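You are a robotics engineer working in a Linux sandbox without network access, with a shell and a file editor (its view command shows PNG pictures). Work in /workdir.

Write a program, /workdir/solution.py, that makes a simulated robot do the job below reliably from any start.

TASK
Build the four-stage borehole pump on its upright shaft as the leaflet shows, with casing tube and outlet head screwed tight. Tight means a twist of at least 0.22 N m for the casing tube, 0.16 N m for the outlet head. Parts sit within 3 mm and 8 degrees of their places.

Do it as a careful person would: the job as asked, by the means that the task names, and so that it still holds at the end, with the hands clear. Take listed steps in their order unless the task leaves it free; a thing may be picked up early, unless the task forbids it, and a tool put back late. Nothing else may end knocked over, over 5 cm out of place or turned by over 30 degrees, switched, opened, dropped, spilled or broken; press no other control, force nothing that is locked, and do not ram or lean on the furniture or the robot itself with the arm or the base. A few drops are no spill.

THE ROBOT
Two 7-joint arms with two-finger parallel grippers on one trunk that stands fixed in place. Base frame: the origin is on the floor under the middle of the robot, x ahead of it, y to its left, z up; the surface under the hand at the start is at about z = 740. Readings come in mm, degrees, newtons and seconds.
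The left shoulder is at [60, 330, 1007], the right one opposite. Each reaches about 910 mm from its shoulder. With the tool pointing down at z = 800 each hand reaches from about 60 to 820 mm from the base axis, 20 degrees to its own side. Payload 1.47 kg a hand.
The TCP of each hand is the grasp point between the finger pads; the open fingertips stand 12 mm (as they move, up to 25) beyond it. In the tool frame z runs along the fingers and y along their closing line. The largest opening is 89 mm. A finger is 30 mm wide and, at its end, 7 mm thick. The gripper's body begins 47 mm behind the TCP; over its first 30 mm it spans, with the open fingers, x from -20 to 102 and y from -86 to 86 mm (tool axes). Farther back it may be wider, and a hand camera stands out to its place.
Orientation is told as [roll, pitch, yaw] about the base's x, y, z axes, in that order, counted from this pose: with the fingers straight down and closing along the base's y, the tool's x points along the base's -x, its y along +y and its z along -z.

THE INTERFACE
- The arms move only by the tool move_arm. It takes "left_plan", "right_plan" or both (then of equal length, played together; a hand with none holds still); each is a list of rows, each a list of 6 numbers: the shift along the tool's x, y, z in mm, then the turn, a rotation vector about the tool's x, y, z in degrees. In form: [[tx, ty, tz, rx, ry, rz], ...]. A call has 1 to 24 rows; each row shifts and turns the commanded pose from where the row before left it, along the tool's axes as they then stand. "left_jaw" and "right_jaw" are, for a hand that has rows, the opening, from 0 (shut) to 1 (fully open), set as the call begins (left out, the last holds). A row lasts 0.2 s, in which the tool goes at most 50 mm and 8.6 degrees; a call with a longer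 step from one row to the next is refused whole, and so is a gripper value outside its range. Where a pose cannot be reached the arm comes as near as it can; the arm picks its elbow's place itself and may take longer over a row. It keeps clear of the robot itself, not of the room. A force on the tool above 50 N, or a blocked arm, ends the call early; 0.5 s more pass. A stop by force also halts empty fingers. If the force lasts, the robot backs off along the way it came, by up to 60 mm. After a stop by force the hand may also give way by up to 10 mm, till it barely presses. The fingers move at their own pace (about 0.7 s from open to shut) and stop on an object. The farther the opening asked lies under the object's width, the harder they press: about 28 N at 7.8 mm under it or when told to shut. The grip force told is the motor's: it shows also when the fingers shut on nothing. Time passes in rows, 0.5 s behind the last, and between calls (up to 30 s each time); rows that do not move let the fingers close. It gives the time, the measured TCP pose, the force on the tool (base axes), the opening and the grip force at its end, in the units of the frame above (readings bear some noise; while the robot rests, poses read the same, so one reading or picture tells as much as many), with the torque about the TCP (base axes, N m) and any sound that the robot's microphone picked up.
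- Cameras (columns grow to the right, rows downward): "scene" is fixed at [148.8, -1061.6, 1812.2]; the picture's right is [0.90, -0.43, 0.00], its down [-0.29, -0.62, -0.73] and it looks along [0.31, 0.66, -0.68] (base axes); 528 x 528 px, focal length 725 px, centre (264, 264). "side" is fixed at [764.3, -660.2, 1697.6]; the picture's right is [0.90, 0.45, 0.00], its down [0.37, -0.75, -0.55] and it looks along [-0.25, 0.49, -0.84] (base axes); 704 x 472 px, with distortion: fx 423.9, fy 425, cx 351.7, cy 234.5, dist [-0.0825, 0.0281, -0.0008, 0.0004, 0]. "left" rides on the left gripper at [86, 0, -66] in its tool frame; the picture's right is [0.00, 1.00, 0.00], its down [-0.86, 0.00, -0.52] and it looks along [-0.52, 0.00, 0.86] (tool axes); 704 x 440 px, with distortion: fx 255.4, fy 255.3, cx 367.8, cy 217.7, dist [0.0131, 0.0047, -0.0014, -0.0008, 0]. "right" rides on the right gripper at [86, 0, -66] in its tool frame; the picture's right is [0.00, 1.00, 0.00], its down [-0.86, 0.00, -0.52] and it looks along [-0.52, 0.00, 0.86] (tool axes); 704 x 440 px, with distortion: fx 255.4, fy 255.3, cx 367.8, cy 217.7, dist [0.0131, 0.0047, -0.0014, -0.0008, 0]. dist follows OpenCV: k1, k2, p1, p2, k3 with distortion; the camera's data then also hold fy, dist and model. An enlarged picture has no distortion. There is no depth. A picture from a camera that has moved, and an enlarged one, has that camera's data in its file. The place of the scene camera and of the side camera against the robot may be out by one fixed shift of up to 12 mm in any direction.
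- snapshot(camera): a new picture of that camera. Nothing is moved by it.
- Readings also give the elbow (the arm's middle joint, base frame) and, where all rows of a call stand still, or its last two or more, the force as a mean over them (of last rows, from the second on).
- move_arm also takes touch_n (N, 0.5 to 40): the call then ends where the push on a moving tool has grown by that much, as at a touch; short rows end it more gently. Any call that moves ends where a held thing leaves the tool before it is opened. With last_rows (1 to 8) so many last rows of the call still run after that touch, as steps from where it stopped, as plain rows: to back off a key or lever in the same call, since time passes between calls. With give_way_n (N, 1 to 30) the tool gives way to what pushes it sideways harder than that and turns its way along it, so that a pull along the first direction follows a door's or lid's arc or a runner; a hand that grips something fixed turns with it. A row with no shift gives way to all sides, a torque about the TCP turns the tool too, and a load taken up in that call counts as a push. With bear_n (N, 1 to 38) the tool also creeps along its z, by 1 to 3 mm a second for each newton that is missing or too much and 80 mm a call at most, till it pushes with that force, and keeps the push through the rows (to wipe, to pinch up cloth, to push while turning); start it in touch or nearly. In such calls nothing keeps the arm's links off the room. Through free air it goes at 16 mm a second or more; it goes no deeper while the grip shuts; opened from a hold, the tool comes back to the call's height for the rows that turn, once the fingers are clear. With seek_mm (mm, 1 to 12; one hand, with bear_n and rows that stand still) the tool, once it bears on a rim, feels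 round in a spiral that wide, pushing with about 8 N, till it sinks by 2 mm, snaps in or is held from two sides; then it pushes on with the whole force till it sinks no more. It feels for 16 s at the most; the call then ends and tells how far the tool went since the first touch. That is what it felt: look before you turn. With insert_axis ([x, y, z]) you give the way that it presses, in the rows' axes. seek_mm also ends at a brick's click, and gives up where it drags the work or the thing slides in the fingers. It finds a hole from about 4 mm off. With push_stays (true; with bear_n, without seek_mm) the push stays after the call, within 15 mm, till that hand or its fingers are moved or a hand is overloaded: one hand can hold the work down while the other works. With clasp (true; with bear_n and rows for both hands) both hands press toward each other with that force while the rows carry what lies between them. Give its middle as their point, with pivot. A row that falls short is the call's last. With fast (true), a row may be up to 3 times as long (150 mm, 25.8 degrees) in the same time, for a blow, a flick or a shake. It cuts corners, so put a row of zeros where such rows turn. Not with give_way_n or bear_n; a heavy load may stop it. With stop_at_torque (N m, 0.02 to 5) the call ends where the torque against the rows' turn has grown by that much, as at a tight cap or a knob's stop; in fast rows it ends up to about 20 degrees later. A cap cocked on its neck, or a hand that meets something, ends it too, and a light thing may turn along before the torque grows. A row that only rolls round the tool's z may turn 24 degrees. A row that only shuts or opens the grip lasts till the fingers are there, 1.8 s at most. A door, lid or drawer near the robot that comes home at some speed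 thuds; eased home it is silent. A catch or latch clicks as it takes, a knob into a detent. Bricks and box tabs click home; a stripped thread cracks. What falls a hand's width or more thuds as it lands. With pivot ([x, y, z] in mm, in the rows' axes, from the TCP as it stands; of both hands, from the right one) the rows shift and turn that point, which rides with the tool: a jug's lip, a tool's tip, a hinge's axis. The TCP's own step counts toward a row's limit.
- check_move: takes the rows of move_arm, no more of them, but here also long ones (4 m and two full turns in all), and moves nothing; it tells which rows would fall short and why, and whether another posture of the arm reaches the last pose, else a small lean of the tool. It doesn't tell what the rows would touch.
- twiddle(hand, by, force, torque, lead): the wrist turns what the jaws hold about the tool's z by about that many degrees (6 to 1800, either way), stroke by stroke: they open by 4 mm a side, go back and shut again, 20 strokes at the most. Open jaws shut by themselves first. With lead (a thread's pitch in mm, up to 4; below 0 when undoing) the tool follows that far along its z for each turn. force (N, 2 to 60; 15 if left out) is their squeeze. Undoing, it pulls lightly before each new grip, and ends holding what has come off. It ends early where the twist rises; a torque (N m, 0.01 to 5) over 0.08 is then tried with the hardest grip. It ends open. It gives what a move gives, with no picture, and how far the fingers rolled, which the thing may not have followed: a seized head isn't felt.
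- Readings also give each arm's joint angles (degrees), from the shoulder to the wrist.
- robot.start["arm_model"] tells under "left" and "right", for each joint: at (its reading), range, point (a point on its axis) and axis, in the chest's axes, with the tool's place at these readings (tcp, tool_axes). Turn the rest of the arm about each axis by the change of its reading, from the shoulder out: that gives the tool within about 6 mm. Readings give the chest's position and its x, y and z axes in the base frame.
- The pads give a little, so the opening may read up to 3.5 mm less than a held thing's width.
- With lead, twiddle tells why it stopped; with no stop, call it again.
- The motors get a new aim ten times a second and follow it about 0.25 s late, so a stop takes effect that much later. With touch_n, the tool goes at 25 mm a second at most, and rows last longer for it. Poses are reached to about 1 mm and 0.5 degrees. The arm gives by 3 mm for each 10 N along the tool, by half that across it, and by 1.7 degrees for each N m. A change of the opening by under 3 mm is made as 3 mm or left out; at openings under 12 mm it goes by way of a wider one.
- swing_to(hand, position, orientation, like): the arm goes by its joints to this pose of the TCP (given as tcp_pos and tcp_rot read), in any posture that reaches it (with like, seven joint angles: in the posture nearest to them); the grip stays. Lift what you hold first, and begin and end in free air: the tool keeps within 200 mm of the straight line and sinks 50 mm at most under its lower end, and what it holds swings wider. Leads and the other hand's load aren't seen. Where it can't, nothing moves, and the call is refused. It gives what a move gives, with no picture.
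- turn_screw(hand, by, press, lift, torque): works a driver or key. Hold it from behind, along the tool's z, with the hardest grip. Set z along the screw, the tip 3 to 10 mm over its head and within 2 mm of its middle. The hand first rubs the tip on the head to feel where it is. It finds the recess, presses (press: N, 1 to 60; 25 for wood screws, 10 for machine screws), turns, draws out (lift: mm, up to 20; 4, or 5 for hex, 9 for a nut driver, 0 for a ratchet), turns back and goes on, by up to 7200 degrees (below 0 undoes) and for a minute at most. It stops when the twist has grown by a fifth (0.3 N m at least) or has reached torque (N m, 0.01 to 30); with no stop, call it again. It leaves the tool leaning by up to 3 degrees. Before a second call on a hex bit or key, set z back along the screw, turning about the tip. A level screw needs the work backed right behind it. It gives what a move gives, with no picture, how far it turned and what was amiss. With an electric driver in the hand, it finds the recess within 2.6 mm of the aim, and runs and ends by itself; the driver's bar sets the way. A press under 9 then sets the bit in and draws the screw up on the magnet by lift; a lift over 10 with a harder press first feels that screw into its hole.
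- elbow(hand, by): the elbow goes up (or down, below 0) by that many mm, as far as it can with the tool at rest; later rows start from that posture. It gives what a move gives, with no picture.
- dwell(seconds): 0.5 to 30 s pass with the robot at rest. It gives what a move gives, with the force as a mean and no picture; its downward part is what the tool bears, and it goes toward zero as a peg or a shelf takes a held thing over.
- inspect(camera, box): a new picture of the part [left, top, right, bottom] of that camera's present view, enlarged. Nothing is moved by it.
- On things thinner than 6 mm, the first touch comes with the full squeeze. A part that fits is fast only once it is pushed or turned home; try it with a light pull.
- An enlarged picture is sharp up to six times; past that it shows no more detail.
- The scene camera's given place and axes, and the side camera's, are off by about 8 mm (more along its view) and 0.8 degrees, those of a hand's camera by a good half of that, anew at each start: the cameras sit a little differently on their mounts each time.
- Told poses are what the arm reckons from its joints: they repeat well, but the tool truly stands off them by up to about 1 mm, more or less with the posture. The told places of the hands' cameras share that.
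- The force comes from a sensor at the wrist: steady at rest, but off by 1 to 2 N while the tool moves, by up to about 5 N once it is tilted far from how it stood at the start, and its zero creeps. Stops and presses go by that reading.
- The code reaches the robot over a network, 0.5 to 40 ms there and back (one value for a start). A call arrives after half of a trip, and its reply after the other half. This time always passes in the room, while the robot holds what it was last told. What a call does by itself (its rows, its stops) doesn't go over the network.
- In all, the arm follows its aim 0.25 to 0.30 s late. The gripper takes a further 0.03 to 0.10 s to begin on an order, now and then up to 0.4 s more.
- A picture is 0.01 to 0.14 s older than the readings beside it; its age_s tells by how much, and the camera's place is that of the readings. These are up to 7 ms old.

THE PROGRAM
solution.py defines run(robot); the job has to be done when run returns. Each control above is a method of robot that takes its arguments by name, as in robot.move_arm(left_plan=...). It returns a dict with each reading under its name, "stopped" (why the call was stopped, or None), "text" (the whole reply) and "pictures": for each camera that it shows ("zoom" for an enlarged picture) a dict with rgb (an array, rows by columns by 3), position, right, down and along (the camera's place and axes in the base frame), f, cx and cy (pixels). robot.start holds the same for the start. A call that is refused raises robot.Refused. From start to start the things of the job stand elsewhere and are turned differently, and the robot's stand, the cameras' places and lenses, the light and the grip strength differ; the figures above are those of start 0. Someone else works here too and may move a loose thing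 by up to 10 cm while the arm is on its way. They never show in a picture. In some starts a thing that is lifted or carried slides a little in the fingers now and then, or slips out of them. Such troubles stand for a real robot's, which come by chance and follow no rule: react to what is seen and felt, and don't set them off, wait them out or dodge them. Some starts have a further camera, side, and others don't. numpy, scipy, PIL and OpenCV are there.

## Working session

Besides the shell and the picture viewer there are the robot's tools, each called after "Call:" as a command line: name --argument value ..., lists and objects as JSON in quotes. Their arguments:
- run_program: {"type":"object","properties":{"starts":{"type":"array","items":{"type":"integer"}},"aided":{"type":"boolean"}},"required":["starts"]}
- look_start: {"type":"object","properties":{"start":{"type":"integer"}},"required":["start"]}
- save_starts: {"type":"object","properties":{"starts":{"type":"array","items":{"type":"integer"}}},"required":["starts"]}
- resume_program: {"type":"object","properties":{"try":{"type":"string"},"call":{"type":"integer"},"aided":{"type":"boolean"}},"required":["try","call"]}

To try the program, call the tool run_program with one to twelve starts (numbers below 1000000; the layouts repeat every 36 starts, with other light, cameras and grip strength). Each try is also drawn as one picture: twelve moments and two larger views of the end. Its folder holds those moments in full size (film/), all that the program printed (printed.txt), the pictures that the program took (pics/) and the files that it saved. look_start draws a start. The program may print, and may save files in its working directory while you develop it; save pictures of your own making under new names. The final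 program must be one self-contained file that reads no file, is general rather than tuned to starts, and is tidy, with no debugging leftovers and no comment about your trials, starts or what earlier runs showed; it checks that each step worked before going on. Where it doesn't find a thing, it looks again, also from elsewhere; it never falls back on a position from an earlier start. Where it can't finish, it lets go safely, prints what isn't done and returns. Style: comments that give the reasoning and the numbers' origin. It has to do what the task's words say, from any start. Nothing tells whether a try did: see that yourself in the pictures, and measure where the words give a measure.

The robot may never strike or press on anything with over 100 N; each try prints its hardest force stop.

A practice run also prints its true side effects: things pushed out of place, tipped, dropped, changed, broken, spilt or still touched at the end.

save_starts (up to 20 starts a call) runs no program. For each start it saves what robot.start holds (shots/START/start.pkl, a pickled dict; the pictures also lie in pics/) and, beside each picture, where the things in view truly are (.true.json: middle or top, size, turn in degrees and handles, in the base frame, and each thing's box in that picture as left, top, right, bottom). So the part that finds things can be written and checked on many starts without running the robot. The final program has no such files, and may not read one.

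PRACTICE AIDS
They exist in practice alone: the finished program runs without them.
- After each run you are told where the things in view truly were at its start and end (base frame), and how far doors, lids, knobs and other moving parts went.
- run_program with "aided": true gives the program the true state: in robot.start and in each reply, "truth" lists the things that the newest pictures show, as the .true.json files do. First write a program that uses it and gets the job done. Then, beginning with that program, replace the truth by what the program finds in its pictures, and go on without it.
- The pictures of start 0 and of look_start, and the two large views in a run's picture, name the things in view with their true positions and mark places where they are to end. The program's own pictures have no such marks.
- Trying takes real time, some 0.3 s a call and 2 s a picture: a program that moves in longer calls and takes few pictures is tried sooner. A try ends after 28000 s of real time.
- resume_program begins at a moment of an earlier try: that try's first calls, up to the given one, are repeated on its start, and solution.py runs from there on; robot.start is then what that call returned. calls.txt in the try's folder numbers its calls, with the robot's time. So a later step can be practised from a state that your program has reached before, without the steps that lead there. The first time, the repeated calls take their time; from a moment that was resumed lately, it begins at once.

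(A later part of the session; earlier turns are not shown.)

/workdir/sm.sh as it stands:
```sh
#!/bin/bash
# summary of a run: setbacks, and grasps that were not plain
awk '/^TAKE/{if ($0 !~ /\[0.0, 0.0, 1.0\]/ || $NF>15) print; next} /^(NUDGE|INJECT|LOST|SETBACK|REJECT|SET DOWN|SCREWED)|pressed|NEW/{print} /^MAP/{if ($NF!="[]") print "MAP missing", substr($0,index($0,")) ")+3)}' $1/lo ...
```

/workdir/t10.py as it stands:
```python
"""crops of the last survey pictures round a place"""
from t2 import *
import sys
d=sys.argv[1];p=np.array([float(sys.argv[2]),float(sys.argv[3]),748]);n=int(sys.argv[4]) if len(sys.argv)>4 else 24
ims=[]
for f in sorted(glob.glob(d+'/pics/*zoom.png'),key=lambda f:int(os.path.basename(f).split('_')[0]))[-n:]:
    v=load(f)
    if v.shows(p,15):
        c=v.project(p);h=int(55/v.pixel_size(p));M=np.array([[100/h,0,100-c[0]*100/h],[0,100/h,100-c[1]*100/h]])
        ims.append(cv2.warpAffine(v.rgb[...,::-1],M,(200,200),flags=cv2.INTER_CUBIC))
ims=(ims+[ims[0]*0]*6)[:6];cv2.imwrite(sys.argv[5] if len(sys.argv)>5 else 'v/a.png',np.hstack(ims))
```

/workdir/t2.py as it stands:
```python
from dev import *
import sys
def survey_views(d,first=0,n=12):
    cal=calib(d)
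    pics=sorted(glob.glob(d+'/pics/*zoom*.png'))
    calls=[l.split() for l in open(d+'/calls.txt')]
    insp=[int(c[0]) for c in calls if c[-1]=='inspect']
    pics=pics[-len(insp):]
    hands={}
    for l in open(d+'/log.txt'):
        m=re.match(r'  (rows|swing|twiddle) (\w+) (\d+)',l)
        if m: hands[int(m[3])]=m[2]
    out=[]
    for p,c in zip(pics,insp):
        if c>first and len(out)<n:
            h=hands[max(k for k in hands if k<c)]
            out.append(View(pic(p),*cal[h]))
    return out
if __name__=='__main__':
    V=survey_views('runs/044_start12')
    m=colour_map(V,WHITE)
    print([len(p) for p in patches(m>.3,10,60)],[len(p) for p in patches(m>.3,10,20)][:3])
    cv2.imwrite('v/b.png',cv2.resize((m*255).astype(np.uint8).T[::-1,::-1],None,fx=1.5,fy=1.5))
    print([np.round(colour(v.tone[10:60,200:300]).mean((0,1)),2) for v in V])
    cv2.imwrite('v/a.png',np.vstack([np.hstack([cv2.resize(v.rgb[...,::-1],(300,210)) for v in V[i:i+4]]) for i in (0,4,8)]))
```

Call:
run_program --starts '[37,38,40,45,46,49]'

```text
start 37: the program ran to its end; ended at 2153 s after 1060 calls; force stops 0; side effects: none; picture: runs/062_start37/film.png
truly, at the start (base frame, mm): strainer ring middle [769.0, 168.0, 753.0], turned -165.0 degrees; thrust spacer middle [424.0, -100.0, 746.0], turned -156.0 degrees; stage cup middle [539.0, -60.0, 748.0], turned 16.0 degrees; stage impeller middle [455.0, -253.0, 750.0], turned -165.0 degrees; stage diffuser middle [690.0, -26.0, 746.0], turned -6.0 degrees; stage cup middle [663.0, 89.0, 748.0], turned -6.0 degrees; stage impeller middle [316.0, -144.0, 750.0], turned 72.0 degrees; stage diffuser middle [777.0, -315.0, 746.0], turned -16.0 degrees; stage cup middle [629.0, 243.0, 748.0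], turned -131.0 degrees; stage impeller middle [660.0, -134.0, 750.0], turned -172.0 degrees; stage diffuser middle [770.0, -86.0, 746.0], turned -105.0 degrees; stage cup middle [518.0, 227.0, 748.0], turned -135.0 degrees; stage impeller middle [543.0, -186.0, 750.0], turned -14.0 degrees; stage diffuser middle [658.0, -242.0, 746.0], turned 127.0 degrees; bearing sleeve middle [407.0, 207.0, 745.0], turned 161.0 degrees; bearing spider middle [501.0, 132.0, 749.0], turned -23.0 degrees
truly, at the end (base frame, mm): strainer ring middle [566.0, 40.0, 775.0], turned 165.0 degrees; thrust spacer middle [565.0, 40.0, 794.0], turned -136.0 degrees; stage cup middle [565.0, 40.0, 871.0], turned 74.0 degrees; stage impeller middle [565.0, 40.0, 833.0], turned -90.0 degrees; stage diffuser middle [566.0, 40.0, 838.0], turned -6.0 degrees; stage cup middle [565.0, 40.0, 849.0], turned 13.0 degrees; stage impeller middle [565.0, 40.0, 877.0], turned 89.0 degrees; stage diffuser middle [565.0, 40.0, 881.0], turned -69.0 degrees; stage cup middle [566.0, 40.0, 827.0], turned -152.0 degrees; stage impeller middle [565.0, 40.0, 811.0], turned -151.0 degrees; stage diffuser middle [565.0, 40.0, 816.0], turned -96.0 degrees; stage cup middle [566.0, 40.0, 805.0], turned -156.0 degrees; stage impeller middle [565.0, 40.0, 855.0], turned -31.0 degrees; stage diffuser middle [565.0, 40.0, 860.0], turned 126.0 degrees; bearing sleeve middle [565.0, 40.0, 893.0], turned 136.0 degrees; bearing spider middle [564.0, 40.0, 894.0], turned -24.0 degrees
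fit the stage diffuser: it slipped out of the fingers
fit the stage cup: it is not in its place
fit the stage cup: it cannot be reached
fit the stage cup: it is not in its place
fit the stage cup: it cannot be reached
fit the stage cup: it is not found
fit the stage diffuser: it is not where it was
fit the outlet head: it slipped out of the fingers
The pump is built; casing tube and outlet head are tight.

start 38: the program ran to its end; ended at 2570 s after 1504 calls; force stops 0; side effects: bore head is still touched; picture: runs/062_start38/film.png
truly, at the start (base frame, mm): strainer ring middle [703.0, 2.0, 753.0], turned -7.0 degrees; thrust spacer middle [724.0, 221.0, 746.0], turned -120.0 degrees; stage cup middle [553.0, 355.0, 748.0], turned 84.0 degrees; stage impeller middle [344.0, 46.0, 750.0], turned -34.0 degrees; stage diffuser middle [397.0, -114.0, 746.0], turned 97.0 degrees; stage cup middle [360.0, 263.0, 748.0], turned 50.0 degrees; stage impeller middle [741.0, 119.0, 750.0], turned 130.0 degrees; stage diffuser middle [761.0, -216.0, 746.0], turned 152.0 degrees; stage cup middle [464.0, 147.0, 748.0], turned -35.0 degrees; stage impeller middle [697.0, -135.0, 750.0], turned -169.0 degrees; stage diffuser middle [499.0, -3.0, 746.0], turned -21.0 degrees; stage cup middle [611.0, 445.0, 748.0], turned -101.0 degrees; stage impeller middle [781.0, -27.0, 750.0], turned 53.0 degrees; stage diffuser middle [596.0, -25.0, 746.0], turned -138.0 degrees; bearing sleeve middle [638.0, 114.0, 745.0], turned -147.0 degrees; bearing spider middle [749.0, 404.0, 749.0], turned 97.0 degrees
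truly, at the end (base frame, mm): strainer ring middle [566.0, 90.0, 775.0], turned 13.0 degrees; thrust spacer middle [565.0, 89.0, 794.0], turned -141.0 degrees; stage cup middle [566.0, 90.0, 871.0], turned 59.0 degrees; stage impeller middle [565.0, 90.0, 877.0], turned -30.0 degrees; stage diffuser middle [566.0, 90.0, 882.0], turned 133.0 degrees; stage cup middle [565.0, 90.0, 805.0], turned 30.0 degrees; stage impeller middle [565.0, 90.0, 855.0], turned 92.0 degrees; stage diffuser middle [565.0, 90.0, 816.0], turned -177.0 degrees; stage cup middle [566.0, 89.0, 827.0], turned -33.0 degrees; stage impeller middle [565.0, 90.0, 833.0], turned -148.0 degrees; stage diffuser middle [566.0, 90.0, 860.0], turned -8.0 degrees; stage cup middle [566.0, 90.0, 849.0], turned -138.0 degrees; stage impeller middle [565.0, 90.0, 811.0], turned 90.0 degrees; stage diffuser middle [566.0, 89.0, 838.0], turned -136.0 degrees; bearing sleeve middle [566.0, 90.0, 893.0], turned -136.0 degrees; bearing spider middle [566.0, 90.0, 894.0], turned -116.0 degrees
fit the stage diffuser: the pump's axis does not show
fit the bearing spider: it slipped out of the fingers
fit the casing tube: it is not where it was
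The head finds no thread, so the tube is upside down
fit the outlet head: it slipped out of the fingers
fit the outlet head: it is not where it was
fit the outlet head: the arm does not reach
fit the outlet head: it is not where it was
fit the outlet head: the arm does not reach
fit the outlet head: the arm does not reach
fit the outlet head: the arm does not reach
fit the outlet head: the left hand finds no clear way
fit the outlet head: it is not where it was
fit the outlet head: it is not where it was
Not done: fit the outlet head, tighten the outlet head

start 40: the program ran to its end; ended at 1386 s after 669 calls; force stops 0; side effects: none; picture: runs/062_start40/film.png
truly, at the start (base frame, mm): strainer ring middle [513.0, 155.0, 753.0], turned 32.0 degrees; thrust spacer middle [636.0, -97.0, 746.0], turned 56.0 degrees; stage cup middle [409.0, 73.0, 748.0], turned -12.0 degrees; stage impeller middle [487.0, -106.0, 750.0], turned -179.0 degrees; stage diffuser middle [481.0, -294.0, 746.0], turned -69.0 degrees; stage cup middle [538.0, 370.0, 748.0], turned 49.0 degrees; stage impeller middle [541.0, -199.0, 750.0], turned -51.0 degrees; stage diffuser middle [771.0, -333.0, 746.0], turned -8.0 degrees; stage cup middle [495.0, 259.0, 748.0], turned -126.0 degrees; stage impeller middle [448.0, -401.0, 750.0], turned -130.0 degrees; stage diffuser middle [742.0, -81.0, 746.0], turned 141.0 degrees; stage cup middle [706.0, 364.0, 748.0], turned 0.0 degrees; stage impeller middle [387.0, -205.0, 750.0], turned 172.0 degrees; stage diffuser middle [764.0, 65.0, 746.0], turned -19.0 degrees; bearing sleeve middle [614.0, 134.0, 745.0], turned 121.0 degrees; bearing spider middle [734.0, 163.0, 749.0], turned 28.0 degrees
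truly, at the end (base frame, mm): strainer ring middle [565.0, -10.0, 775.0], turned 15.0 degrees; thrust spacer middle [565.0, -11.0, 794.0], turned 56.0 degrees; stage cup middle [565.0, -11.0, 849.0], turned -20.0 degrees; stage impeller middle [565.0, -10.0, 855.0], turned -150.0 degrees; stage diffuser middle [565.0, -10.0, 860.0], turned -49.0 degrees; stage cup middle [565.0, -10.0, 871.0], turned 19.0 degrees; stage impeller middle [565.0, -10.0, 811.0], turned -31.0 degrees; stage diffuser middle [565.0, -10.0, 881.0], turned 22.0 degrees; stage cup middle [565.0, -10.0, 805.0], turned -157.0 degrees; stage impeller middle [565.0, -10.0, 877.0], turned -30.0 degrees; stage diffuser middle [565.0, -10.0, 816.0], turned 122.0 degrees; stage cup middle [565.0, -10.0, 827.0], turned -59.0 degrees; stage impeller middle [565.0, -10.0, 833.0], turned -149.0 degrees; stage diffuser middle [565.0, -10.0, 838.0], turned -41.0 degrees; bearing sleeve middle [565.0, -10.0, 893.0], turned 106.0 degrees; bearing spider middle [565.0, -11.0, 894.0], turned 18.0 degrees
fit the stage cup: it slipped out of the fingers
fit the stage impeller: it slipped out of the fingers
fit the valve seat: it slipped out of the fingers
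fit the casing tube: it slipped out of the fingers
The head finds no thread, so the tube is upside down
The pump is built; casing tube and outlet head are tight.

start 45: the program ran to its end; ended at 1482 s after 853 calls; force stops 0; side effects: none; picture: runs/062_start45/film.png
truly, at the start (base frame, mm): strainer ring middle [589.0, 345.0, 753.0], turned -94.0 degrees; thrust spacer middle [790.0, 166.0, 746.0], turned 65.0 degrees; stage cup middle [403.0, -28.0, 748.0], turned 146.0 degrees; stage impeller middle [628.0, 23.0, 750.0], turned -78.0 degrees; stage diffuser middle [370.0, -334.0, 746.0], turned 130.0 degrees; stage cup middle [742.0, -130.0, 748.0], turned -97.0 degrees; stage impeller middle [795.0, -359.0, 750.0], turned -18.0 degrees; stage diffuser middle [507.0, -424.0, 746.0], turned 176.0 degrees; stage cup middle [679.0, 376.0, 748.0], turned 59.0 degrees; stage impeller middle [539.0, -151.0, 750.0], turned 87.0 degrees; stage diffuser middle [573.0, -228.0, 746.0], turned 1.0 degrees; stage cup middle [603.0, 205.0, 748.0], turned -66.0 degrees; stage impeller middle [652.0, -376.0, 750.0], turned -47.0 degrees; stage diffuser middle [747.0, -5.0, 746.0], turned -36.0 degrees; bearing sleeve middle [680.0, -140.0, 745.0], turned 111.0 degrees; bearing spider middle [656.0, 99.0, 749.0], turned -23.0 degrees
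truly, at the end (base frame, mm): strainer ring middle [565.0, -61.0, 775.0], turned -134.0 degrees; thrust spacer middle [565.0, -61.0, 794.0], turned 34.0 degrees; stage cup middle [566.0, -60.0, 871.0], turned 166.0 degrees; stage impeller middle [565.0, -60.0, 855.0], turned -90.0 degrees; stage diffuser middle [565.0, -60.0, 882.0], turned 46.0 degrees; stage cup middle [565.0, -60.0, 827.0], turned -117.0 degrees; stage impeller middle [565.0, -60.0, 811.0], turned 30.0 degrees; stage diffuser middle [566.0, -60.0, 860.0], turned -113.0 degrees; stage cup middle [566.0, -60.0, 849.0], turned 11.0 degrees; stage impeller middle [565.0, -60.0, 833.0], turned 90.0 degrees; stage diffuser middle [566.0, -60.0, 838.0], turned 11.0 degrees; stage cup middle [565.0, -60.0, 805.0], turned -96.0 degrees; stage impeller middle [565.0, -60.0, 877.0], turned -30.0 degrees; stage diffuser middle [566.0, -60.0, 816.0], turned -57.0 degrees; bearing sleeve middle [565.0, -60.0, 893.0], turned 113.0 degrees; bearing spider middle [565.0, -60.0, 894.0], turned -20.0 degrees
fit the stage diffuser: it slipped out of the fingers
fit the valve seat: it slipped out of the fingers
fit the valve seat: it slipped out of the fingers
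fit the casing tube: it slipped out of the fingers
fit the outlet head: it slipped out of the fingers
fit the outlet head: it slipped out of the fingers
The pump is built; casing tube and outlet head are tight.

start 46: the program ran to its end; ended at 1004 s after 543 calls; force stops 0; side effects: none; picture: runs/062_start46/film.png
truly, at the start (base frame, mm): strainer ring middle [741.0, -93.0, 753.0], turned -62.0 degrees; thrust spacer middle [440.0, 90.0, 746.0], turned -70.0 degrees; stage cup middle [572.0, 121.0, 748.0], turned -170.0 degrees; stage impeller middle [442.0, -278.0, 750.0], turned 177.0 degrees; stage diffuser middle [765.0, -247.0, 746.0], turned -145.0 degrees; stage cup middle [619.0, 229.0, 748.0], turned -21.0 degrees; stage impeller middle [569.0, -243.0, 750.0], turned 36.0 degrees; stage diffuser middle [660.0, -289.0, 746.0], turned -44.0 degrees; stage cup middle [712.0, 232.0, 748.0], turned -88.0 degrees; stage impeller middle [414.0, -27.0, 750.0], turned -147.0 degrees; stage diffuser middle [374.0, -184.0, 746.0], turned 52.0 degrees; stage cup middle [674.0, 12.0, 748.0], turned -58.0 degrees; stage impeller middle [458.0, -207.0, 750.0], turned 30.0 degrees; stage diffuser middle [670.0, -199.0, 746.0], turned 19.0 degrees; bearing sleeve middle [546.0, 283.0, 745.0], turned -104.0 degrees; bearing spider middle [467.0, 264.0, 749.0], turned -103.0 degrees
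truly, at the end (base frame, mm): strainer ring middle [565.0, -11.0, 775.0], turned -82.0 degrees; thrust spacer middle [566.0, -10.0, 794.0], turned -90.0 degrees; stage cup middle [566.0, -10.0, 849.0], turned -171.0 degrees; stage impeller middle [565.0, -10.0, 833.0], turned -149.0 degrees; stage diffuser middle [565.0, -10.0, 838.0], turned -116.0 degrees; stage cup middle [565.0, -10.0, 805.0], turned -52.0 degrees; stage impeller middle [565.0, -10.0, 811.0], turned 90.0 degrees; stage diffuser middle [565.0, -10.0, 881.0], turned -4.0 degrees; stage cup middle [565.0, -10.0, 871.0], turned 92.0 degrees; stage impeller middle [565.0, -10.0, 877.0], turned -150.0 degrees; stage diffuser middle [565.0, -10.0, 860.0], turned 81.0 degrees; stage cup middle [566.0, -10.0, 827.0], turned -58.0 degrees; stage impeller middle [565.0, -10.0, 855.0], turned 29.0 degrees; stage diffuser middle [566.0, -10.0, 816.0], turned 49.0 degrees; bearing sleeve middle [565.0, -10.0, 893.0], turned -129.0 degrees; bearing spider middle [565.0, -10.0, 894.0], turned -124.0 degrees
fit the stage diffuser: it slipped out of the fingers
fit the stage cup: it slipped out of the fingers
The pump is built; casing tube and outlet head are tight.

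start 49: the program ran to its end; ended at 1380 s after 805 calls; force stops 0; side effects: none; picture: runs/062_start49/film.png
truly, at the start (base frame, mm): strainer ring middle [748.0, -56.0, 753.0], turned -5.0 degrees; thrust spacer middle [680.0, -47.0, 746.0], turned -158.0 degrees; stage cup middle [420.0, 31.0, 748.0], turned -55.0 degrees; stage impeller middle [703.0, 209.0, 750.0], turned 68.0 degrees; stage diffuser middle [665.0, -197.0, 746.0], turned -85.0 degrees; stage cup middle [572.0, -124.0, 748.0], turned -155.0 degrees; stage impeller middle [762.0, -133.0, 750.0], turned -4.0 degrees; stage diffuser middle [422.0, -152.0, 746.0], turned 51.0 degrees; stage cup middle [508.0, 331.0, 748.0], turned -82.0 degrees; stage impeller middle [592.0, -242.0, 750.0], turned -7.0 degrees; stage diffuser middle [775.0, -206.0, 746.0], turned -63.0 degrees; stage cup middle [602.0, 292.0, 748.0], turned 84.0 degrees; stage impeller middle [680.0, -297.0, 750.0], turned 107.0 degrees; stage diffuser middle [811.0, -308.0, 746.0], turned 129.0 degrees; bearing sleeve middle [639.0, -27.0, 745.0], turned 40.0 degrees; bearing spider middle [498.0, 248.0, 749.0], turned 159.0 degrees
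truly, at the end (base frame, mm): strainer ring middle [565.0, -11.0, 775.0], turned -24.0 degrees; thrust spacer middle [565.0, -11.0, 794.0], turned -157.0 degrees; stage cup middle [566.0, -10.0, 849.0], turned -56.0 degrees; stage impeller middle [565.0, -10.0, 855.0], turned 30.0 degrees; stage diffuser middle [565.0, -10.0, 882.0], turned -45.0 degrees; stage cup middle [565.0, -10.0, 805.0], turned -146.0 degrees; stage impeller middle [565.0, -10.0, 833.0], turned -30.0 degrees; stage diffuser middle [566.0, -10.0, 860.0], turned 81.0 degrees; stage cup middle [566.0, -10.0, 827.0], turned -63.0 degrees; stage impeller middle [565.0, -10.0, 811.0], turned 29.0 degrees; stage diffuser middle [565.0, -10.0, 816.0], turned -53.0 degrees; stage cup middle [565.0, -10.0, 871.0], turned 34.0 degrees; stage impeller middle [565.0, -10.0, 877.0], turned 150.0 degrees; stage diffuser middle [566.0, -10.0, 838.0], turned 152.0 degrees; bearing sleeve middle [605.0, -27.0, 751.0], turned -108.0 degrees; bearing spider middle [498.0, 248.0, 749.0], turned 159.0 degrees
fit the stage cup: it slipped out of the fingers
fit the stage diffuser: it slipped out of the fingers
fit the stage cup: it slipped out of the fingers
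fit the stage diffuser: it slipped out of the fingers
fit the bearing sleeve: it slipped out of the fingers
fit the bearing sleeve: it cannot be reached
fit the bearing sleeve: it cannot be reached
fit the bearing sleeve: it cannot be reached
fit the bearing sleeve: it cannot be reached
fit the bearing sleeve: it cannot be reached
fit the bearing sleeve: it cannot be reached
fit the bearing sleeve: it cannot be reached
fit the bearing sleeve: it cannot be reached
fit the bearing sleeve: it cannot be reached
Not done: fit the bearing sleeve, fit the bearing spider, fit the valve seat, fit the poppet, fit the casing tube, tighten the casing tube, fit the outlet head, tighten the outlet head
```

```bash
cd /workdir; for s in 37 38 49; do echo == $s; ./sm.sh runs/062_start$s 150 | uniq | head -48; done
```

```text
== 37
INJECT stage diffuser [569.76, 18.72, 910.28]
LOST right [569.8, 11.7, 941.2] 0.0
SETBACK fit the stage diffuser it slipped out of the fingers
MAP missing ['stage cup']
  pressed stage cup True -12.69
SETBACK fit the stage cup it is not in its place
TAKE casing tube [551.68, -369.32] [0.05, 1, 0] right h 267.18 lean 30.0 76 21.85
SET DOWN casing tube 20.0 [560, -280] 177.0 [0, 0, 1]
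NUDGE stage cup [549.27, -446.87] right [-0.87, -0.5, 0] [0, 0.17, -0.98] 383.14
SETBACK fit the stage cup it cannot be reached
MAP missing ['stage cup']
  pressed stage cup True -12.79
SETBACK fit the stage cup it is not in its place
MAP missing ['stage cup']
NUDGE stage cup [517.07, 101.17] right [0.87, 0.5, 0] [0.6, -0.35, -0.72] 337.51
SETBACK fit the stage cup it cannot be reached
MAP missing ['stage cup']
NUDGE stage cup [471.8, 107.46] right [-0.5, 0.87, 0] [0.6, -0.35, -0.72] 14.1
MAP missing ['stage cup']
SETBACK fit the stage cup it is not found
MAP missing ['stage cup']
NUDGE stage cup [533.29, -64.25] left [0, -1, 0] [0.35, 0.6, -0.72] -16.68
SETBACK fit the stage diffuser it is not where it was
TAKE stage diffuser [587.78, -47] [0, 0, -1] right h 60.0 lean 62.0 70 41.83
SET DOWN stage diffuser 31.39 [680, -300] 75.0 [0.01, -0.97, 0.26]
SCREWED casing tube 1030.0 
INJECT outlet head [764.1, -209.07, 769.92]
LOST right [760.7, -201.5, 829.2] 0.0
SETBACK fit the outlet head it slipped out of the fingers
SCREWED outlet head 1030.0 
== 38
SETBACK fit the stage diffuser the pump's axis does not show
SET DOWN stage diffuser 8.54 [560, -60] 177.0 [0, 0, 1]
TAKE bearing sleeve [638.32, 113.46] [0, 0, 1] left h -90.0 lean 44.0 32 15.8
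SET DOWN bearing sleeve 3.98 [700, 120] 75.0 [0, 0, 1]
INJECT bearing spider [561.28, 109.2, 912.14]
LOST left [558.3, 114.5, 944] 0.0
SETBACK fit the bearing spider it slipped out of the fingers
TAKE casing tube [611.07, -304.01] [-0.7, 0.71, 0] right h -45.42 lean 40.0 76 19.77
SET DOWN casing tube 17.15 [420, 280] 205.0 [0, 0, 1]
SETBACK fit the casing tube it is not where it was
TAKE casing tube [433.11, 245.94] [-0.27, 0.96, 0] left h -74.29 lean -22.0 76 8.74
SET DOWN casing tube 8.7 [560, 300] 75.0 [0, 0, 1]
SCREWED casing tube 1020.0 
REJECT 1 the head finds no thread, so the tube is upside down
SET DOWN outlet head 27.15 [640, -160] 205.3 [0, 0, 1]
SCREWED casing tube 2150.0 it has come off its thread and is still held
SET DOWN casing tube 31.37 [560, 300] 205.0 [0, 0, -1]
TAKE casing tube [560.41, 299.97] [0, 0, -1] left h 255.0 lean 60.0 76 6.9
SET DOWN casing tube 4.28 [560, 300] 75.0 [0.26, 0.97, 0]
TAKE casing tube [560.73, 299.53] [0.26, 0.97, 0] left h 75.1 lean -22.0 76 11.33
SET DOWN casing tube 11.23 [560, 320] 75.0 [0, 0, 1]
SCREWED casing tube 1020.0 
INJECT outlet head [545.56, 81.19, 939.27]
LOST left [538, 82.1, 993.4] 0.0
SETBACK fit the outlet head it slipped out of the fingers
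MAP missing ['outlet head']
SETBACK fit the outlet head it is not where it was
MAP missing ['outlet head']
SETBACK fit the outlet head the arm does not reach
MAP missing ['outlet head']
SETBACK fit the outlet head it is not where it was
MAP missing ['outlet head']
NUDGE outlet head [184.5, -154.49] left [1, 0, 0] [-0.17, 0, -0.98] -15.27
SETBACK fit the outlet head the arm does not reach
MAP missing ['outlet head']
NUDGE outlet head [187.01, -155.92] left [1, 0, 0] [-0.17, 0, -0.98] 0.58
SETBACK fit the outlet head the arm does not reach
MAP missing ['outlet head']
NUDGE outlet head [184.5, -154.08] left [1, 0, 0] [-0.17, 0, -0.98] 16.74
SETBACK fit the outlet head the arm does not reach
MAP missing ['outlet head']
NUDGE outlet head [186.36, -154.69] left [0.5, 0.87, 0] [-0.6, 0.35, -0.72] 26.36
SETBACK fit the outlet head the left hand finds no clear way
MAP missing ['outlet head']
NUDGE outlet head [187.47, -154.11] left [0.5, -0.87, 0] [-0.35, -0.6, -0.72] 26.57
MAP missing ['outlet head']
NUDGE outlet head [186, -153.81] left [0, 1, 0] [-0.69, 0, -0.72] 29.06
MAP missing ['outlet head']
== 49
LOST right [508.7, 324.3, 948.8] 0.0
SETBACK fit the stage cup it slipped out of the fingers
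INJECT stage diffuser [785.51, -278.98, 915.6]
LOST right [780.9, -273, 947.4] 0.0
SETBACK fit the stage diffuser it slipped out of the fingers
INJECT stage cup [545.63, -0.87, 910.84]
LOST right [540.4, 1.3, 942.3] 0.0
SETBACK fit the stage cup it slipped out of the fingers
MAP missing ['stage cup']
INJECT stage diffuser [546.34, -18.07, 911.27]
LOST left [540.9, -19, 940.7] 0.0
SETBACK fit the stage diffuser it slipped out of the fingers
MAP missing ['stage cup']
TAKE stage diffuser [330.72, -98.61] [0, 0, -1] left h 225.0 lean 62.0 70 37.23
SET DOWN stage diffuser 27.87 [560, -160] 75.0 [0.93, 0.25, 0.26]
TAKE bearing sleeve [638.82, -27.03] [0, 0, 1] right h 90.0 lean 44.0 32 15.51
SET DOWN bearing sleeve 3.58 [700, -40] 75.0 [0, 0, 1]
INJECT bearing sleeve [668.93, -32.91, 815.09]
LOST right [668.9, -40.1, 849.7] 0.0
SETBACK fit the bearing sleeve it slipped out of the fingers
NUDGE bearing sleeve [605.34, -27.38, 745] left [-0.87, -0.5, 0] [-0.35, -0.6, -0.72] 695.64
SETBACK fit the bearing sleeve it cannot be reached
NUDGE bearing sleeve [605.2, -27.42, 745] right [-1, 0, 0] [0, 0.69, -0.72] 712.81
SETBACK fit the bearing sleeve it cannot be reached
NUDGE bearing sleeve [605.18, -27.35, 745] right [-1, 0, 0] [0, 0.69, -0.72] 713.0
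SETBACK fit the bearing sleeve it cannot be reached
NUDGE bearing sleeve [605.36, -27.59, 745] left [-0.87, -0.5, 0] [-0.35, -0.6, -0.72] 695.31
SETBACK fit the bearing sleeve it cannot be reached
NUDGE bearing sleeve [605.12, -27.3, 745] right [-1, 0, 0] [0, 0.69, -0.72] 713.19
SETBACK fit the bearing sleeve it cannot be reached
NUDGE bearing sleeve [605.28, -27.34, 745] left [-0.87, -0.5, 0] [-0.35, -0.6, -0.72] 695.91
SETBACK fit the bearing sleeve it cannot be reached
NUDGE bearing sleeve [605.3, -27.37, 745] left [-0.87, -0.5, 0] [-0.35, -0.6, -0.72] 695.82
SETBACK fit the bearing sleeve it cannot be reached
NUDGE bearing sleeve [605.19, -27.37, 745] right [-1, 0, 0] [0, 0.69, -0.72] 712.94
SETBACK fit the bearing sleeve it cannot be reached
NUDGE bearing sleeve [605.41, -27.41, 745] left [-0.87, -0.5, 0] [-0.35, -0.6, -0.72] 695.36
SETBACK fit the bearing sleeve it cannot be reached
```

View /workdir/runs/062_start38/film.png

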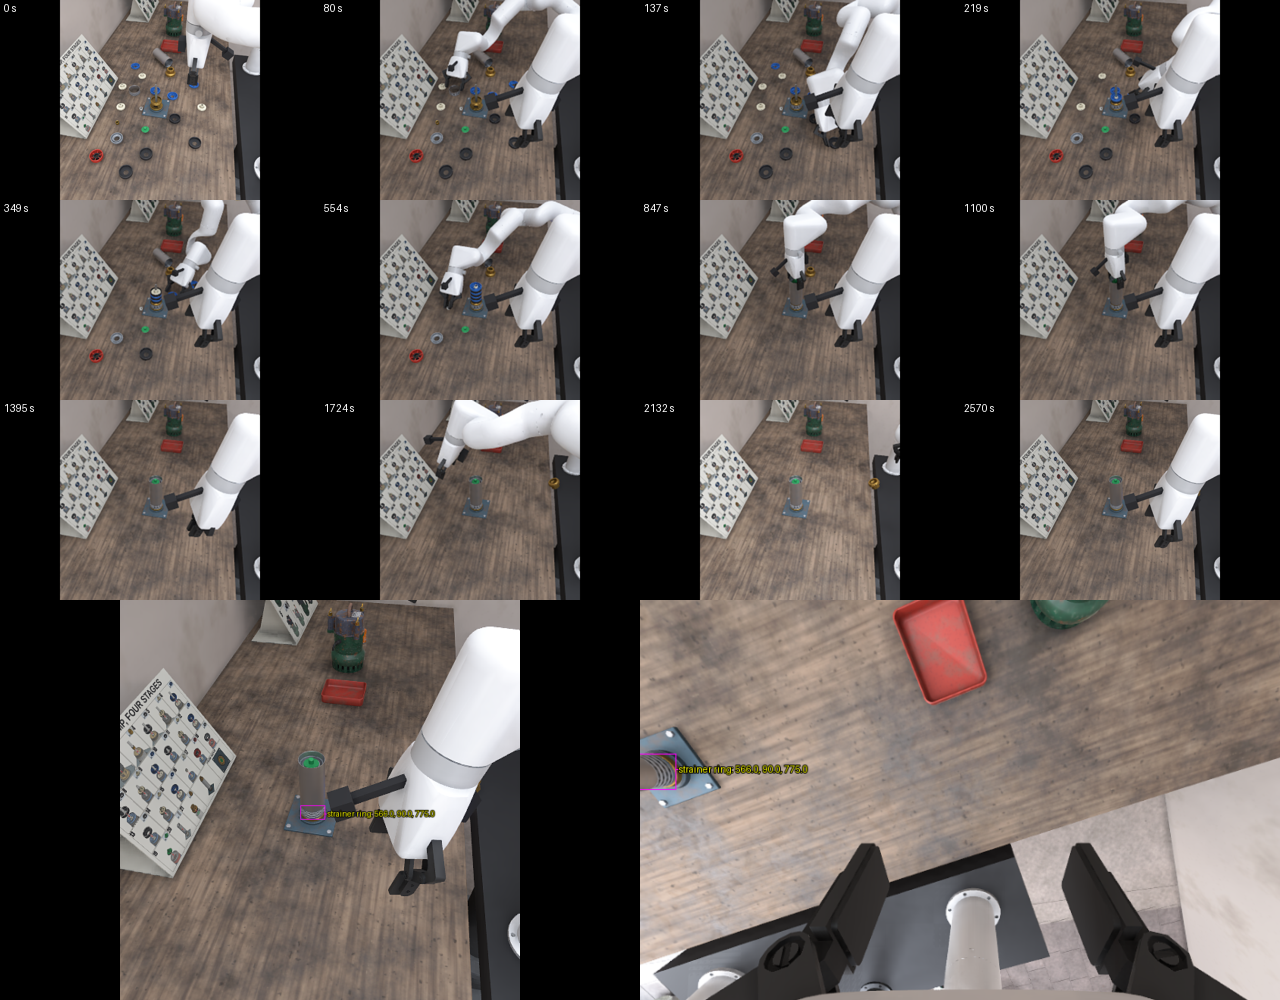

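```bash
cd /workdir && python t10.py runs/062_start38 185 -154 24 v/b1.png; python t10.py runs/057_start3 176 -360 24 v/b2.png; grep -n -e "lying outlet" -e "^TAKE outlet" -e "does not reach" -e "  located" runs/062_start38/log.txt | tail -22 | cut -c1-160;  grep -B7 -m1 "does not reach" runs/062_start38/log.txt | cut -c1-200; python - <<'E'
import cv2,numpy as np
cv2.imwrite('/workdir/v/a.png',np.vstack([cv2.imread('/workdir/v/b%d.png'%i) for i in (1,2)]))
E
grep -A45 "^SETBACK fit the stage diffuser it slipped" runs/062_start37/log.txt | grep -v -e swing -e rows | cut -c1-230
```

```text
1204:  lying outlet head
1231:SETBACK fit the outlet head the arm does not reach
1250:  lying outlet head
1268:  lying outlet head
1295:SETBACK fit the outlet head the arm does not reach
1314:  lying outlet head
1332:  lying outlet head
1359:SETBACK fit the outlet head the arm does not reach
1378:  lying outlet head
1396:  lying outlet head
1440:  lying outlet head
1458:  lying outlet head
1495:  lying outlet head
1513:  lying outlet head
1552:  lying outlet head
1570:  lying outlet head
1585:TAKE outlet head [185.0, -90.15, 740.0] [0.0, 0.0, 1.0] left heading 217.5 lean 50.0 58 3.92
1589:  located [-1.48, -1.41, 0.0] 0.41 False
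1609:  lying outlet head
1627:  lying outlet head
1642:TAKE outlet head [185.5, -91.07, 740.0] [0.0, 0.0, 1.0] left heading -15.0 lean 50.0 58 4.16
1646:  located [-1.7, 0.74, 0.0] 0.4 False
  swing left 788 1581.7 7.8 tcp [176.9, -154.8, 1050.2] err [-0.0, 0.16, 0.2] j [97, -1, -2, 114, -47, 72, 104] F [0.1, 0.7, -0.6] w 88.5  
  rows left 789 1582.7 2 {} tcp [176.5, -154.7, 1017.7] err [-0.4, 0.26, 17.8] j [96, 0, -2, 117, -48, 68, 108] F [0.5, 0.9, 0.1] w 88.5  
  rows left 790 1583.6 2 {} tcp [176.7, -154.6, 1018.0] err [-0.2, 0.36, 18.1] j [96, 0, -2, 117, -48, 68, 108] F [0.2, 0.8, 0.1] w 88.5  
  rows left 791 1584.4 1 {} tcp [176.7, -154.7, 1017.9] err [-0.2, 0.26, 18.0] j [96, 0, -2, 117, -48, 68, 108] F [0.3, 0.8, 0.0] w 88.5  
  rows left 792 1585.3 2 {} tcp [176.7, -154.7, 1017.9] err [-0.2, 0.26, 18.0] j [96, 0, -2, 117, -48, 68, 108] F [0.2, 0.8, 0.2] w 88.5  
  rows left 793 1586.1 1 {} tcp [176.7, -154.7, 1017.9] err [-0.2, 0.26, 18.0] j [96, 0, -2, 117, -48, 68, 108] F [0.3, 0.8, 0.1] w 88.5  
  rows left 794 1587.1 2 {} tcp [176.7, -154.7, 1017.9] err [-0.2, 0.26, 18.0] j [96, 0, -2, 117, -48, 68, 108] F [0.3, 0.7, 0.0] w 88.5  
SETBACK fit the outlet head the arm does not reach
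SETBACK fit the stage diffuser it slipped out of the fingers
  leaflet 1004
  traces stage cup 17 [495.5, 98.69, 740.0, 14.8] [197.69, 216.96, 740.0, 12.37] [174.68, 418.3, 740.0, 12.09] [192.82, -222.78, 740.0, 9.58] [607.52, 42.03, 740.0, 9.36] [523.87, 160.39, 740.0, 9.33] [176.52, -416.04, 740.0, 8.8]
  lying stage cup [537.56, -47.84, -57.88, 0.34] [189.63, 431.69, 164.24, 0.28]
  traces casing tube 8 [819.97, 8.32, 740.0, 6.5] [925.97, 296.13, 740.0, 4.98] [257.14, -7.42, 740.0, 4.37] [550.06, -368.85, 740.0, 3.15] [397.04, -178.26, 740.0, 2.83] [527.39, 568.68, 740.0, 2.76] [318.69, 41.66, 740.0, 2.14] 
  lying casing tube [551.54, -369.4, 87.28, 0.76] [928.56, 280.33, 22.09, 0.33]
MAP [565.55, 39.88, 740.0] (array([830.55,  68.  , 740.  ]), np.float64(0.0)) ['stage cup']
    valve seat [627.36, 335.52, 740.0] 0.96 [0.0, 0.0, 1.0]
    bearing sleeve [407.8, 207.66, 740.0] 0.95 [0.0, 0.0, 1.0]
    stage diffuser [657.08, -242.0, 740.0] 0.95 [0.0, 0.0, 1.0]
    stage diffuser [690.66, -26.41, 740.0] 0.93 [0.0, 0.0, 1.0]
    stage impeller [542.58, -186.45, 740.0] 0.87 [0.0, 0.0, 1.0]
    stage impeller [316.06, -144.5, 740.0] 0.87 [0.0, 0.0, 1.0]
    stage diffuser [572.87, -48.18, 740.0] 0.82 [0.0, 0.0, 1.0]
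    bearing spider [501.79, 132.38, 740.0] 0.81 [0.0, 0.0, 1.0]
    outlet head [765.7, -207.33, 740.0] 0.81 [0.0, 0.0, 1.0]
    poppet [625.79, 455.77, 740.0] 0.77 [0.0, 0.0, 1.0]
    stage cup [663.88, 88.67, 740.0] 0.73 [0.0, 0.0, 1.0]
    casing tube [551.54, -369.4, 740.0] 0.76 [0.05, 1.0, 0.0]
```

View /workdir/v/a.png

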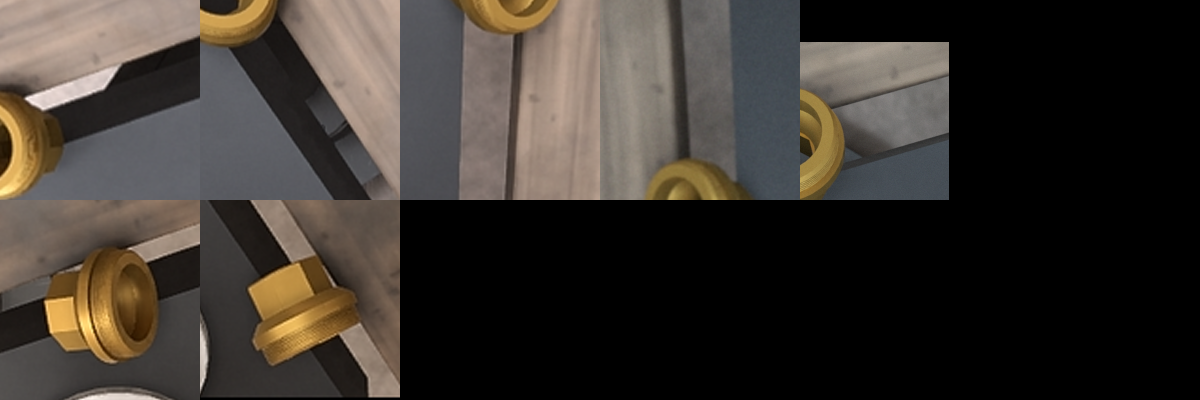

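```bash
cd /workdir && L=runs/062_start38/log.txt; grep -B8 -m1 "axis does not show" $L | cut -c1-170; grep -A22 -m1 "^TAKE casing tube" $L | cut -c1-200 | tail -16;  grep -B7 -m1 "fit the casing tube it is not where" $L | cut -c1-170; cat t4.py | head -30
```

```text
  shut 53.5
  rows left 272 431.4 5 {} tcp [391.8, -111.0, 947.0] err [0.23, 0.69, -0.0] j [75, 14, -1, 124, 93, -32, -62] F [0.0, 0.0, -0.5] w 53.5  
  carry 30.0 1.39
  rows left 273 433.4 6 {} tcp [514.2, 88.6, 942.5] err [0.33, -0.1, 0.6] j [61, 11, -10, 129, 96, -35, -56] F [0.0, 0.1, 0.0] w 53.5  
  picture left [522.79, 88.54, 923.88] 37
  held [-0.64, -1.09, 0.0] 0.9
  picture left [565.51, 88.7, 897.0] 15
  axis left [-2.77, -2.96, 0.0] -21.11 0.38
SETBACK fit the stage diffuser the pump's axis does not show
  picture right [610.48, -303.71, 770.0] 94.0
  turned by -0.04
  located [-1.38, 0.59, 0.0] 0.45 True
  rows right 464 716.9 2 {'touch_n': 6.0} tcp [586.7, -280.5, 776.6] err [0.02, -0.12, -0.46] j [28, 25, -16, 125, -74, 29, 127] F [0.2, -0.6, 0.8] w 76.0  
  rows right 465 718.4 1 {'right_jaw': 0.0} tcp [586.6, -280.4, 777.7] err [-0.08, -0.02, 0.64] j [28, 25, -16, 126, -74, 29, 127] F [0.0, -0.8, 0.9] w 59.5  
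  shut 59.5
SET DOWN casing tube 17.15 [420.0, 280.0, 740.0] 205.0 [0.0, 0.0, 1.0]
  rows right 466 720.9 6 {} tcp [585.7, -279.9, 983.1] err [-0.98, 0.48, 0.4] j [27, 0, -11, 124, -50, 48, 94] F [-0.1, -0.5, -1.9] w 59.5  
  rows right 467 724.7 15 {} tcp [420.7, 272.7, 1045.6] err [-1.21, 0.16, -0.37] j [38, 26, 16, 87, 47, 46, 99] F [-1.4, 0.1, -1.9] w 59.5  
  rows right 468 733.8 6 {'touch_n': 6.0} tcp [420.5, 272.5, 842.6] err [-1.41, -0.04, 23.63] j [37, 42, 19, 93, 62, 31, 73] F [-1.0, 0.0, -1.4] w 59.5 TOUCH 
  stood [-1.45, -0.05, 1.6]
  rows right 469 735.0 1 {'right_jaw': 1.0} tcp [421.1, 271.9, 843.3] err [0.6, -0.6, 0.7] j [37, 42, 19, 93, 62, 31, 73] F [-0.8, -1.2, 1.4] w 88.8  
  rows right 470 736.2 3 {} tcp [420.7, 272.6, 929.8] err [0.2, 0.1, -1.17] j [38, 33, 16, 93, 56, 37, 84] F [-1.2, 0.5, 0.3] w 88.8  
TAKE casing tube [418.55, 279.95, 740.0] [0.0, 0.0, 1.0] right heading 112.5 lean 44.0 75.5 0.55
  swing right 471 740.5 2.5 tcp [421.1, 274.5, 1079.1] err [0.3, -0.02, 0.35] j [36, 32, 20, 70, 32, 61, -74] F [-0.6, 0.6, 0.5] w 88.8  
  picture right [418.55, 279.95, 878.0] 46
  stood [-1.45, -0.05, 1.6]
  rows right 469 735.0 1 {'right_jaw': 1.0} tcp [421.1, 271.9, 843.3] err [0.6, -0.6, 0.7] j [37, 42, 19, 93, 62, 31, 73] F [-0.8, -1.2, 1.4] w 88.8  
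  rows right 470 736.2 3 {} tcp [420.7, 272.6, 929.8] err [0.2, 0.1, -1.17] j [38, 33, 16, 93, 56, 37, 84] F [-1.2, 0.5, 0.3] w 88.8  
TAKE casing tube [418.55, 279.95, 740.0] [0.0, 0.0, 1.0] right heading 112.5 lean 44.0 75.5 0.55
  swing right 471 740.5 2.5 tcp [421.1, 274.5, 1079.1] err [0.3, -0.02, 0.35] j [36, 32, 20, 70, 32, 61, -74] F [-0.6, 0.6, 0.5] w 88.8  
  picture right [418.55, 279.95, 878.0] 46
  located [-3.56, 0.22, 0.0] 0.09 False
SETBACK fit the casing tube it is not where it was
from t2 import *
import subprocess
def pics_of(d,rx):
    """(view, log line, hand) for pictures taken just before matching lines"""
    cal=calib(d);pics=sorted(p for p in glob.glob(d+'/pics/*zoom*.png'))
    calls=[l.split() for l in open(d+'/calls.txt')]
    insp=[int(c[0]) for c in calls if c[-1]=='inspect']
    n=0;out=[];last=None
    for l in open(d+'/log.txt'):
        m=re.match(r'  (rows|swing|twiddle) \w+ (\d+)',l)
        if m: n=int(m[2])
        if l.startswith('  picture'): n+=1;last=l
        if re.search(rx,l) and n in insp:
            h=last.split()[1];f=pics[insp.index(n)-len(insp)]
            out.append((f,cal[h],l.strip(),np.array(eval(re.findall(r'\[.*?\]',last)[0])),float(last.split()[-1])))
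    return out
K={k.name:k for k in LOOSE_KINDS}
if __name__=='__main__':
  for d in ('runs/044_start0','runs/044_start6','runs/044_start12'):
    P=pics_of(d,'^CLOSE')
    for name,grp in itertools.groupby(P,lambda p:' '.join(p[2].split()[1:3])):
        grp=list(grp);k=K[name];V=[View(pic(p[0]),*p[1]) for p in grp]
        foot,sc=fit(V,round_outline([(27,k.height-2.8),(22.4,k.height)]),at_height(grp[0][3],BENCH),(6,6,0))
        R,Z=np.meshgrid(np.arange(7,28.5,.1),np.arange(0,k.height+3,.25))
        pts=foot+R.ravel()[:,None,None]*level(np.arange(0,360,5.))+Z.ravel()[:,None,None]*UP
        on=foot+R.ravel()[:,None,None]*level(np.arange(0,360,5.)+1)+Z.ravel()[:,None,None]*UP
        S=np.mean([on_edges(v,pts,on,v.slopes,.75).mean(-1) for v in V],0).reshape(R.shape)
        pk=np.argwhere((S==maximum_filter(S,(17,7)))&(S>.1))
        print(d[-7:],name,len(V),round(sc,2),[(round(R[i,j],1),Z[i,j],round(S[i,j],2)) for i,j in sorted(map(tuple,pk),key=lambda p:-S[p])[:7]])
```

```bash
cd /workdir; ls; ls src; wc -l src/*; cat mkdev.sh; cat mkfinal.py
```

```text
__pycache__
cal0.py
cal012.pkl
dev.py
dr.py
e1.py
e10.py
e11.py
e12.py
e2.py
e3.py
e4.py
e5.py
e6.py
e7.py
e8.py
e9.py
ed.py
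exp_tube.py
lg.sh
lib0.py
log.txt
m2.py
map0.pkl
map11.pkl
map13.pkl
map2.pkl
map3.pkl
map5.pkl
map6.pkl
map9.pkl
meas.py
mkdev.sh
mkfinal.py
mont.py
pics
pk.py
runs
shots
sm.sh
solution.py
src
src_v0
src_v1
src_v2
src_v3
src_v4
start0
t1.py
t10.py
t11.py
t12.py
t2.py
t3.py
t4.py
t5.py
t6.py
t7.py
t8.py
t9.py
tl.sh
tr.py
v
10_basics.py
12_parts.py
15_view.py
17_fit.py
18_find.py
20_chain.py
25_room.py
30_hand.py
40_bench.py
50_parts.py
55_stack.py
   82 src/10_basics.py
  139 src/12_parts.py
  142 src/15_view.py
   93 src/17_fit.py
  162 src/18_find.py
   59 src/20_chain.py
   62 src/25_room.py
  290 src/30_hand.py
  177 src/40_bench.py
  270 src/50_parts.py
  348 src/55_stack.py
 1824 total
#!/bin/bash
# development solution: a frozen copy of the modules and the dev helpers
cd /workdir
{ cat src/[1-8]*.py; sed -n '3,$p' dev.py | sed '1i import glob'; [ -n "$1" ] && cat "$1"; } > solution.py
python -m py_compile solution.py
"""Builds the final, self-contained solution.py from src."""
import glob,re,sys,ast
text=''.join(open(f).read() for f in sorted(glob.glob('/workdir/src/[1-8]*.py')))
text=re.sub(r'# dev\{.*?# \}dev\n','',text,flags=re.S)
out=[]
for l in text.split('\n'):
    if l.rstrip().endswith('# dev') or re.match(r'\s*(for t in [\w.]+: )?note(_move)?\(',l): continue
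    out.append(l)
text='\n'.join(out)
text=text.replace("except self.robot.Refused as why:\n                continue","except self.robot.Refused:\n                continue")
text=text.replace("except Setback as why:\n                continue","except Setback:\n                continue")
text=text.replace("    builder = Builder(robot)\n    finish(builder)\n\n\ndef finish(builder):\n    robot = builder.robot\n","    builder = Builder(robot)\n")
text=re.sub(r'\n{4,}','\n\n\n',text)
text=re.sub(r'\n\n\n(# The shaft is a hexagon)',r'\n\n\1',text)
assert 'note(' not in text and 'dev' not in re.findall(r'\w+',text)
ast.parse(text)
open(sys.argv[1] if len(sys.argv)>1 else '/workdir/solution.py','w').write(text)
print(len(text.split('\n')),'lines; longest',max(map(len,text.split('\n'))))
```

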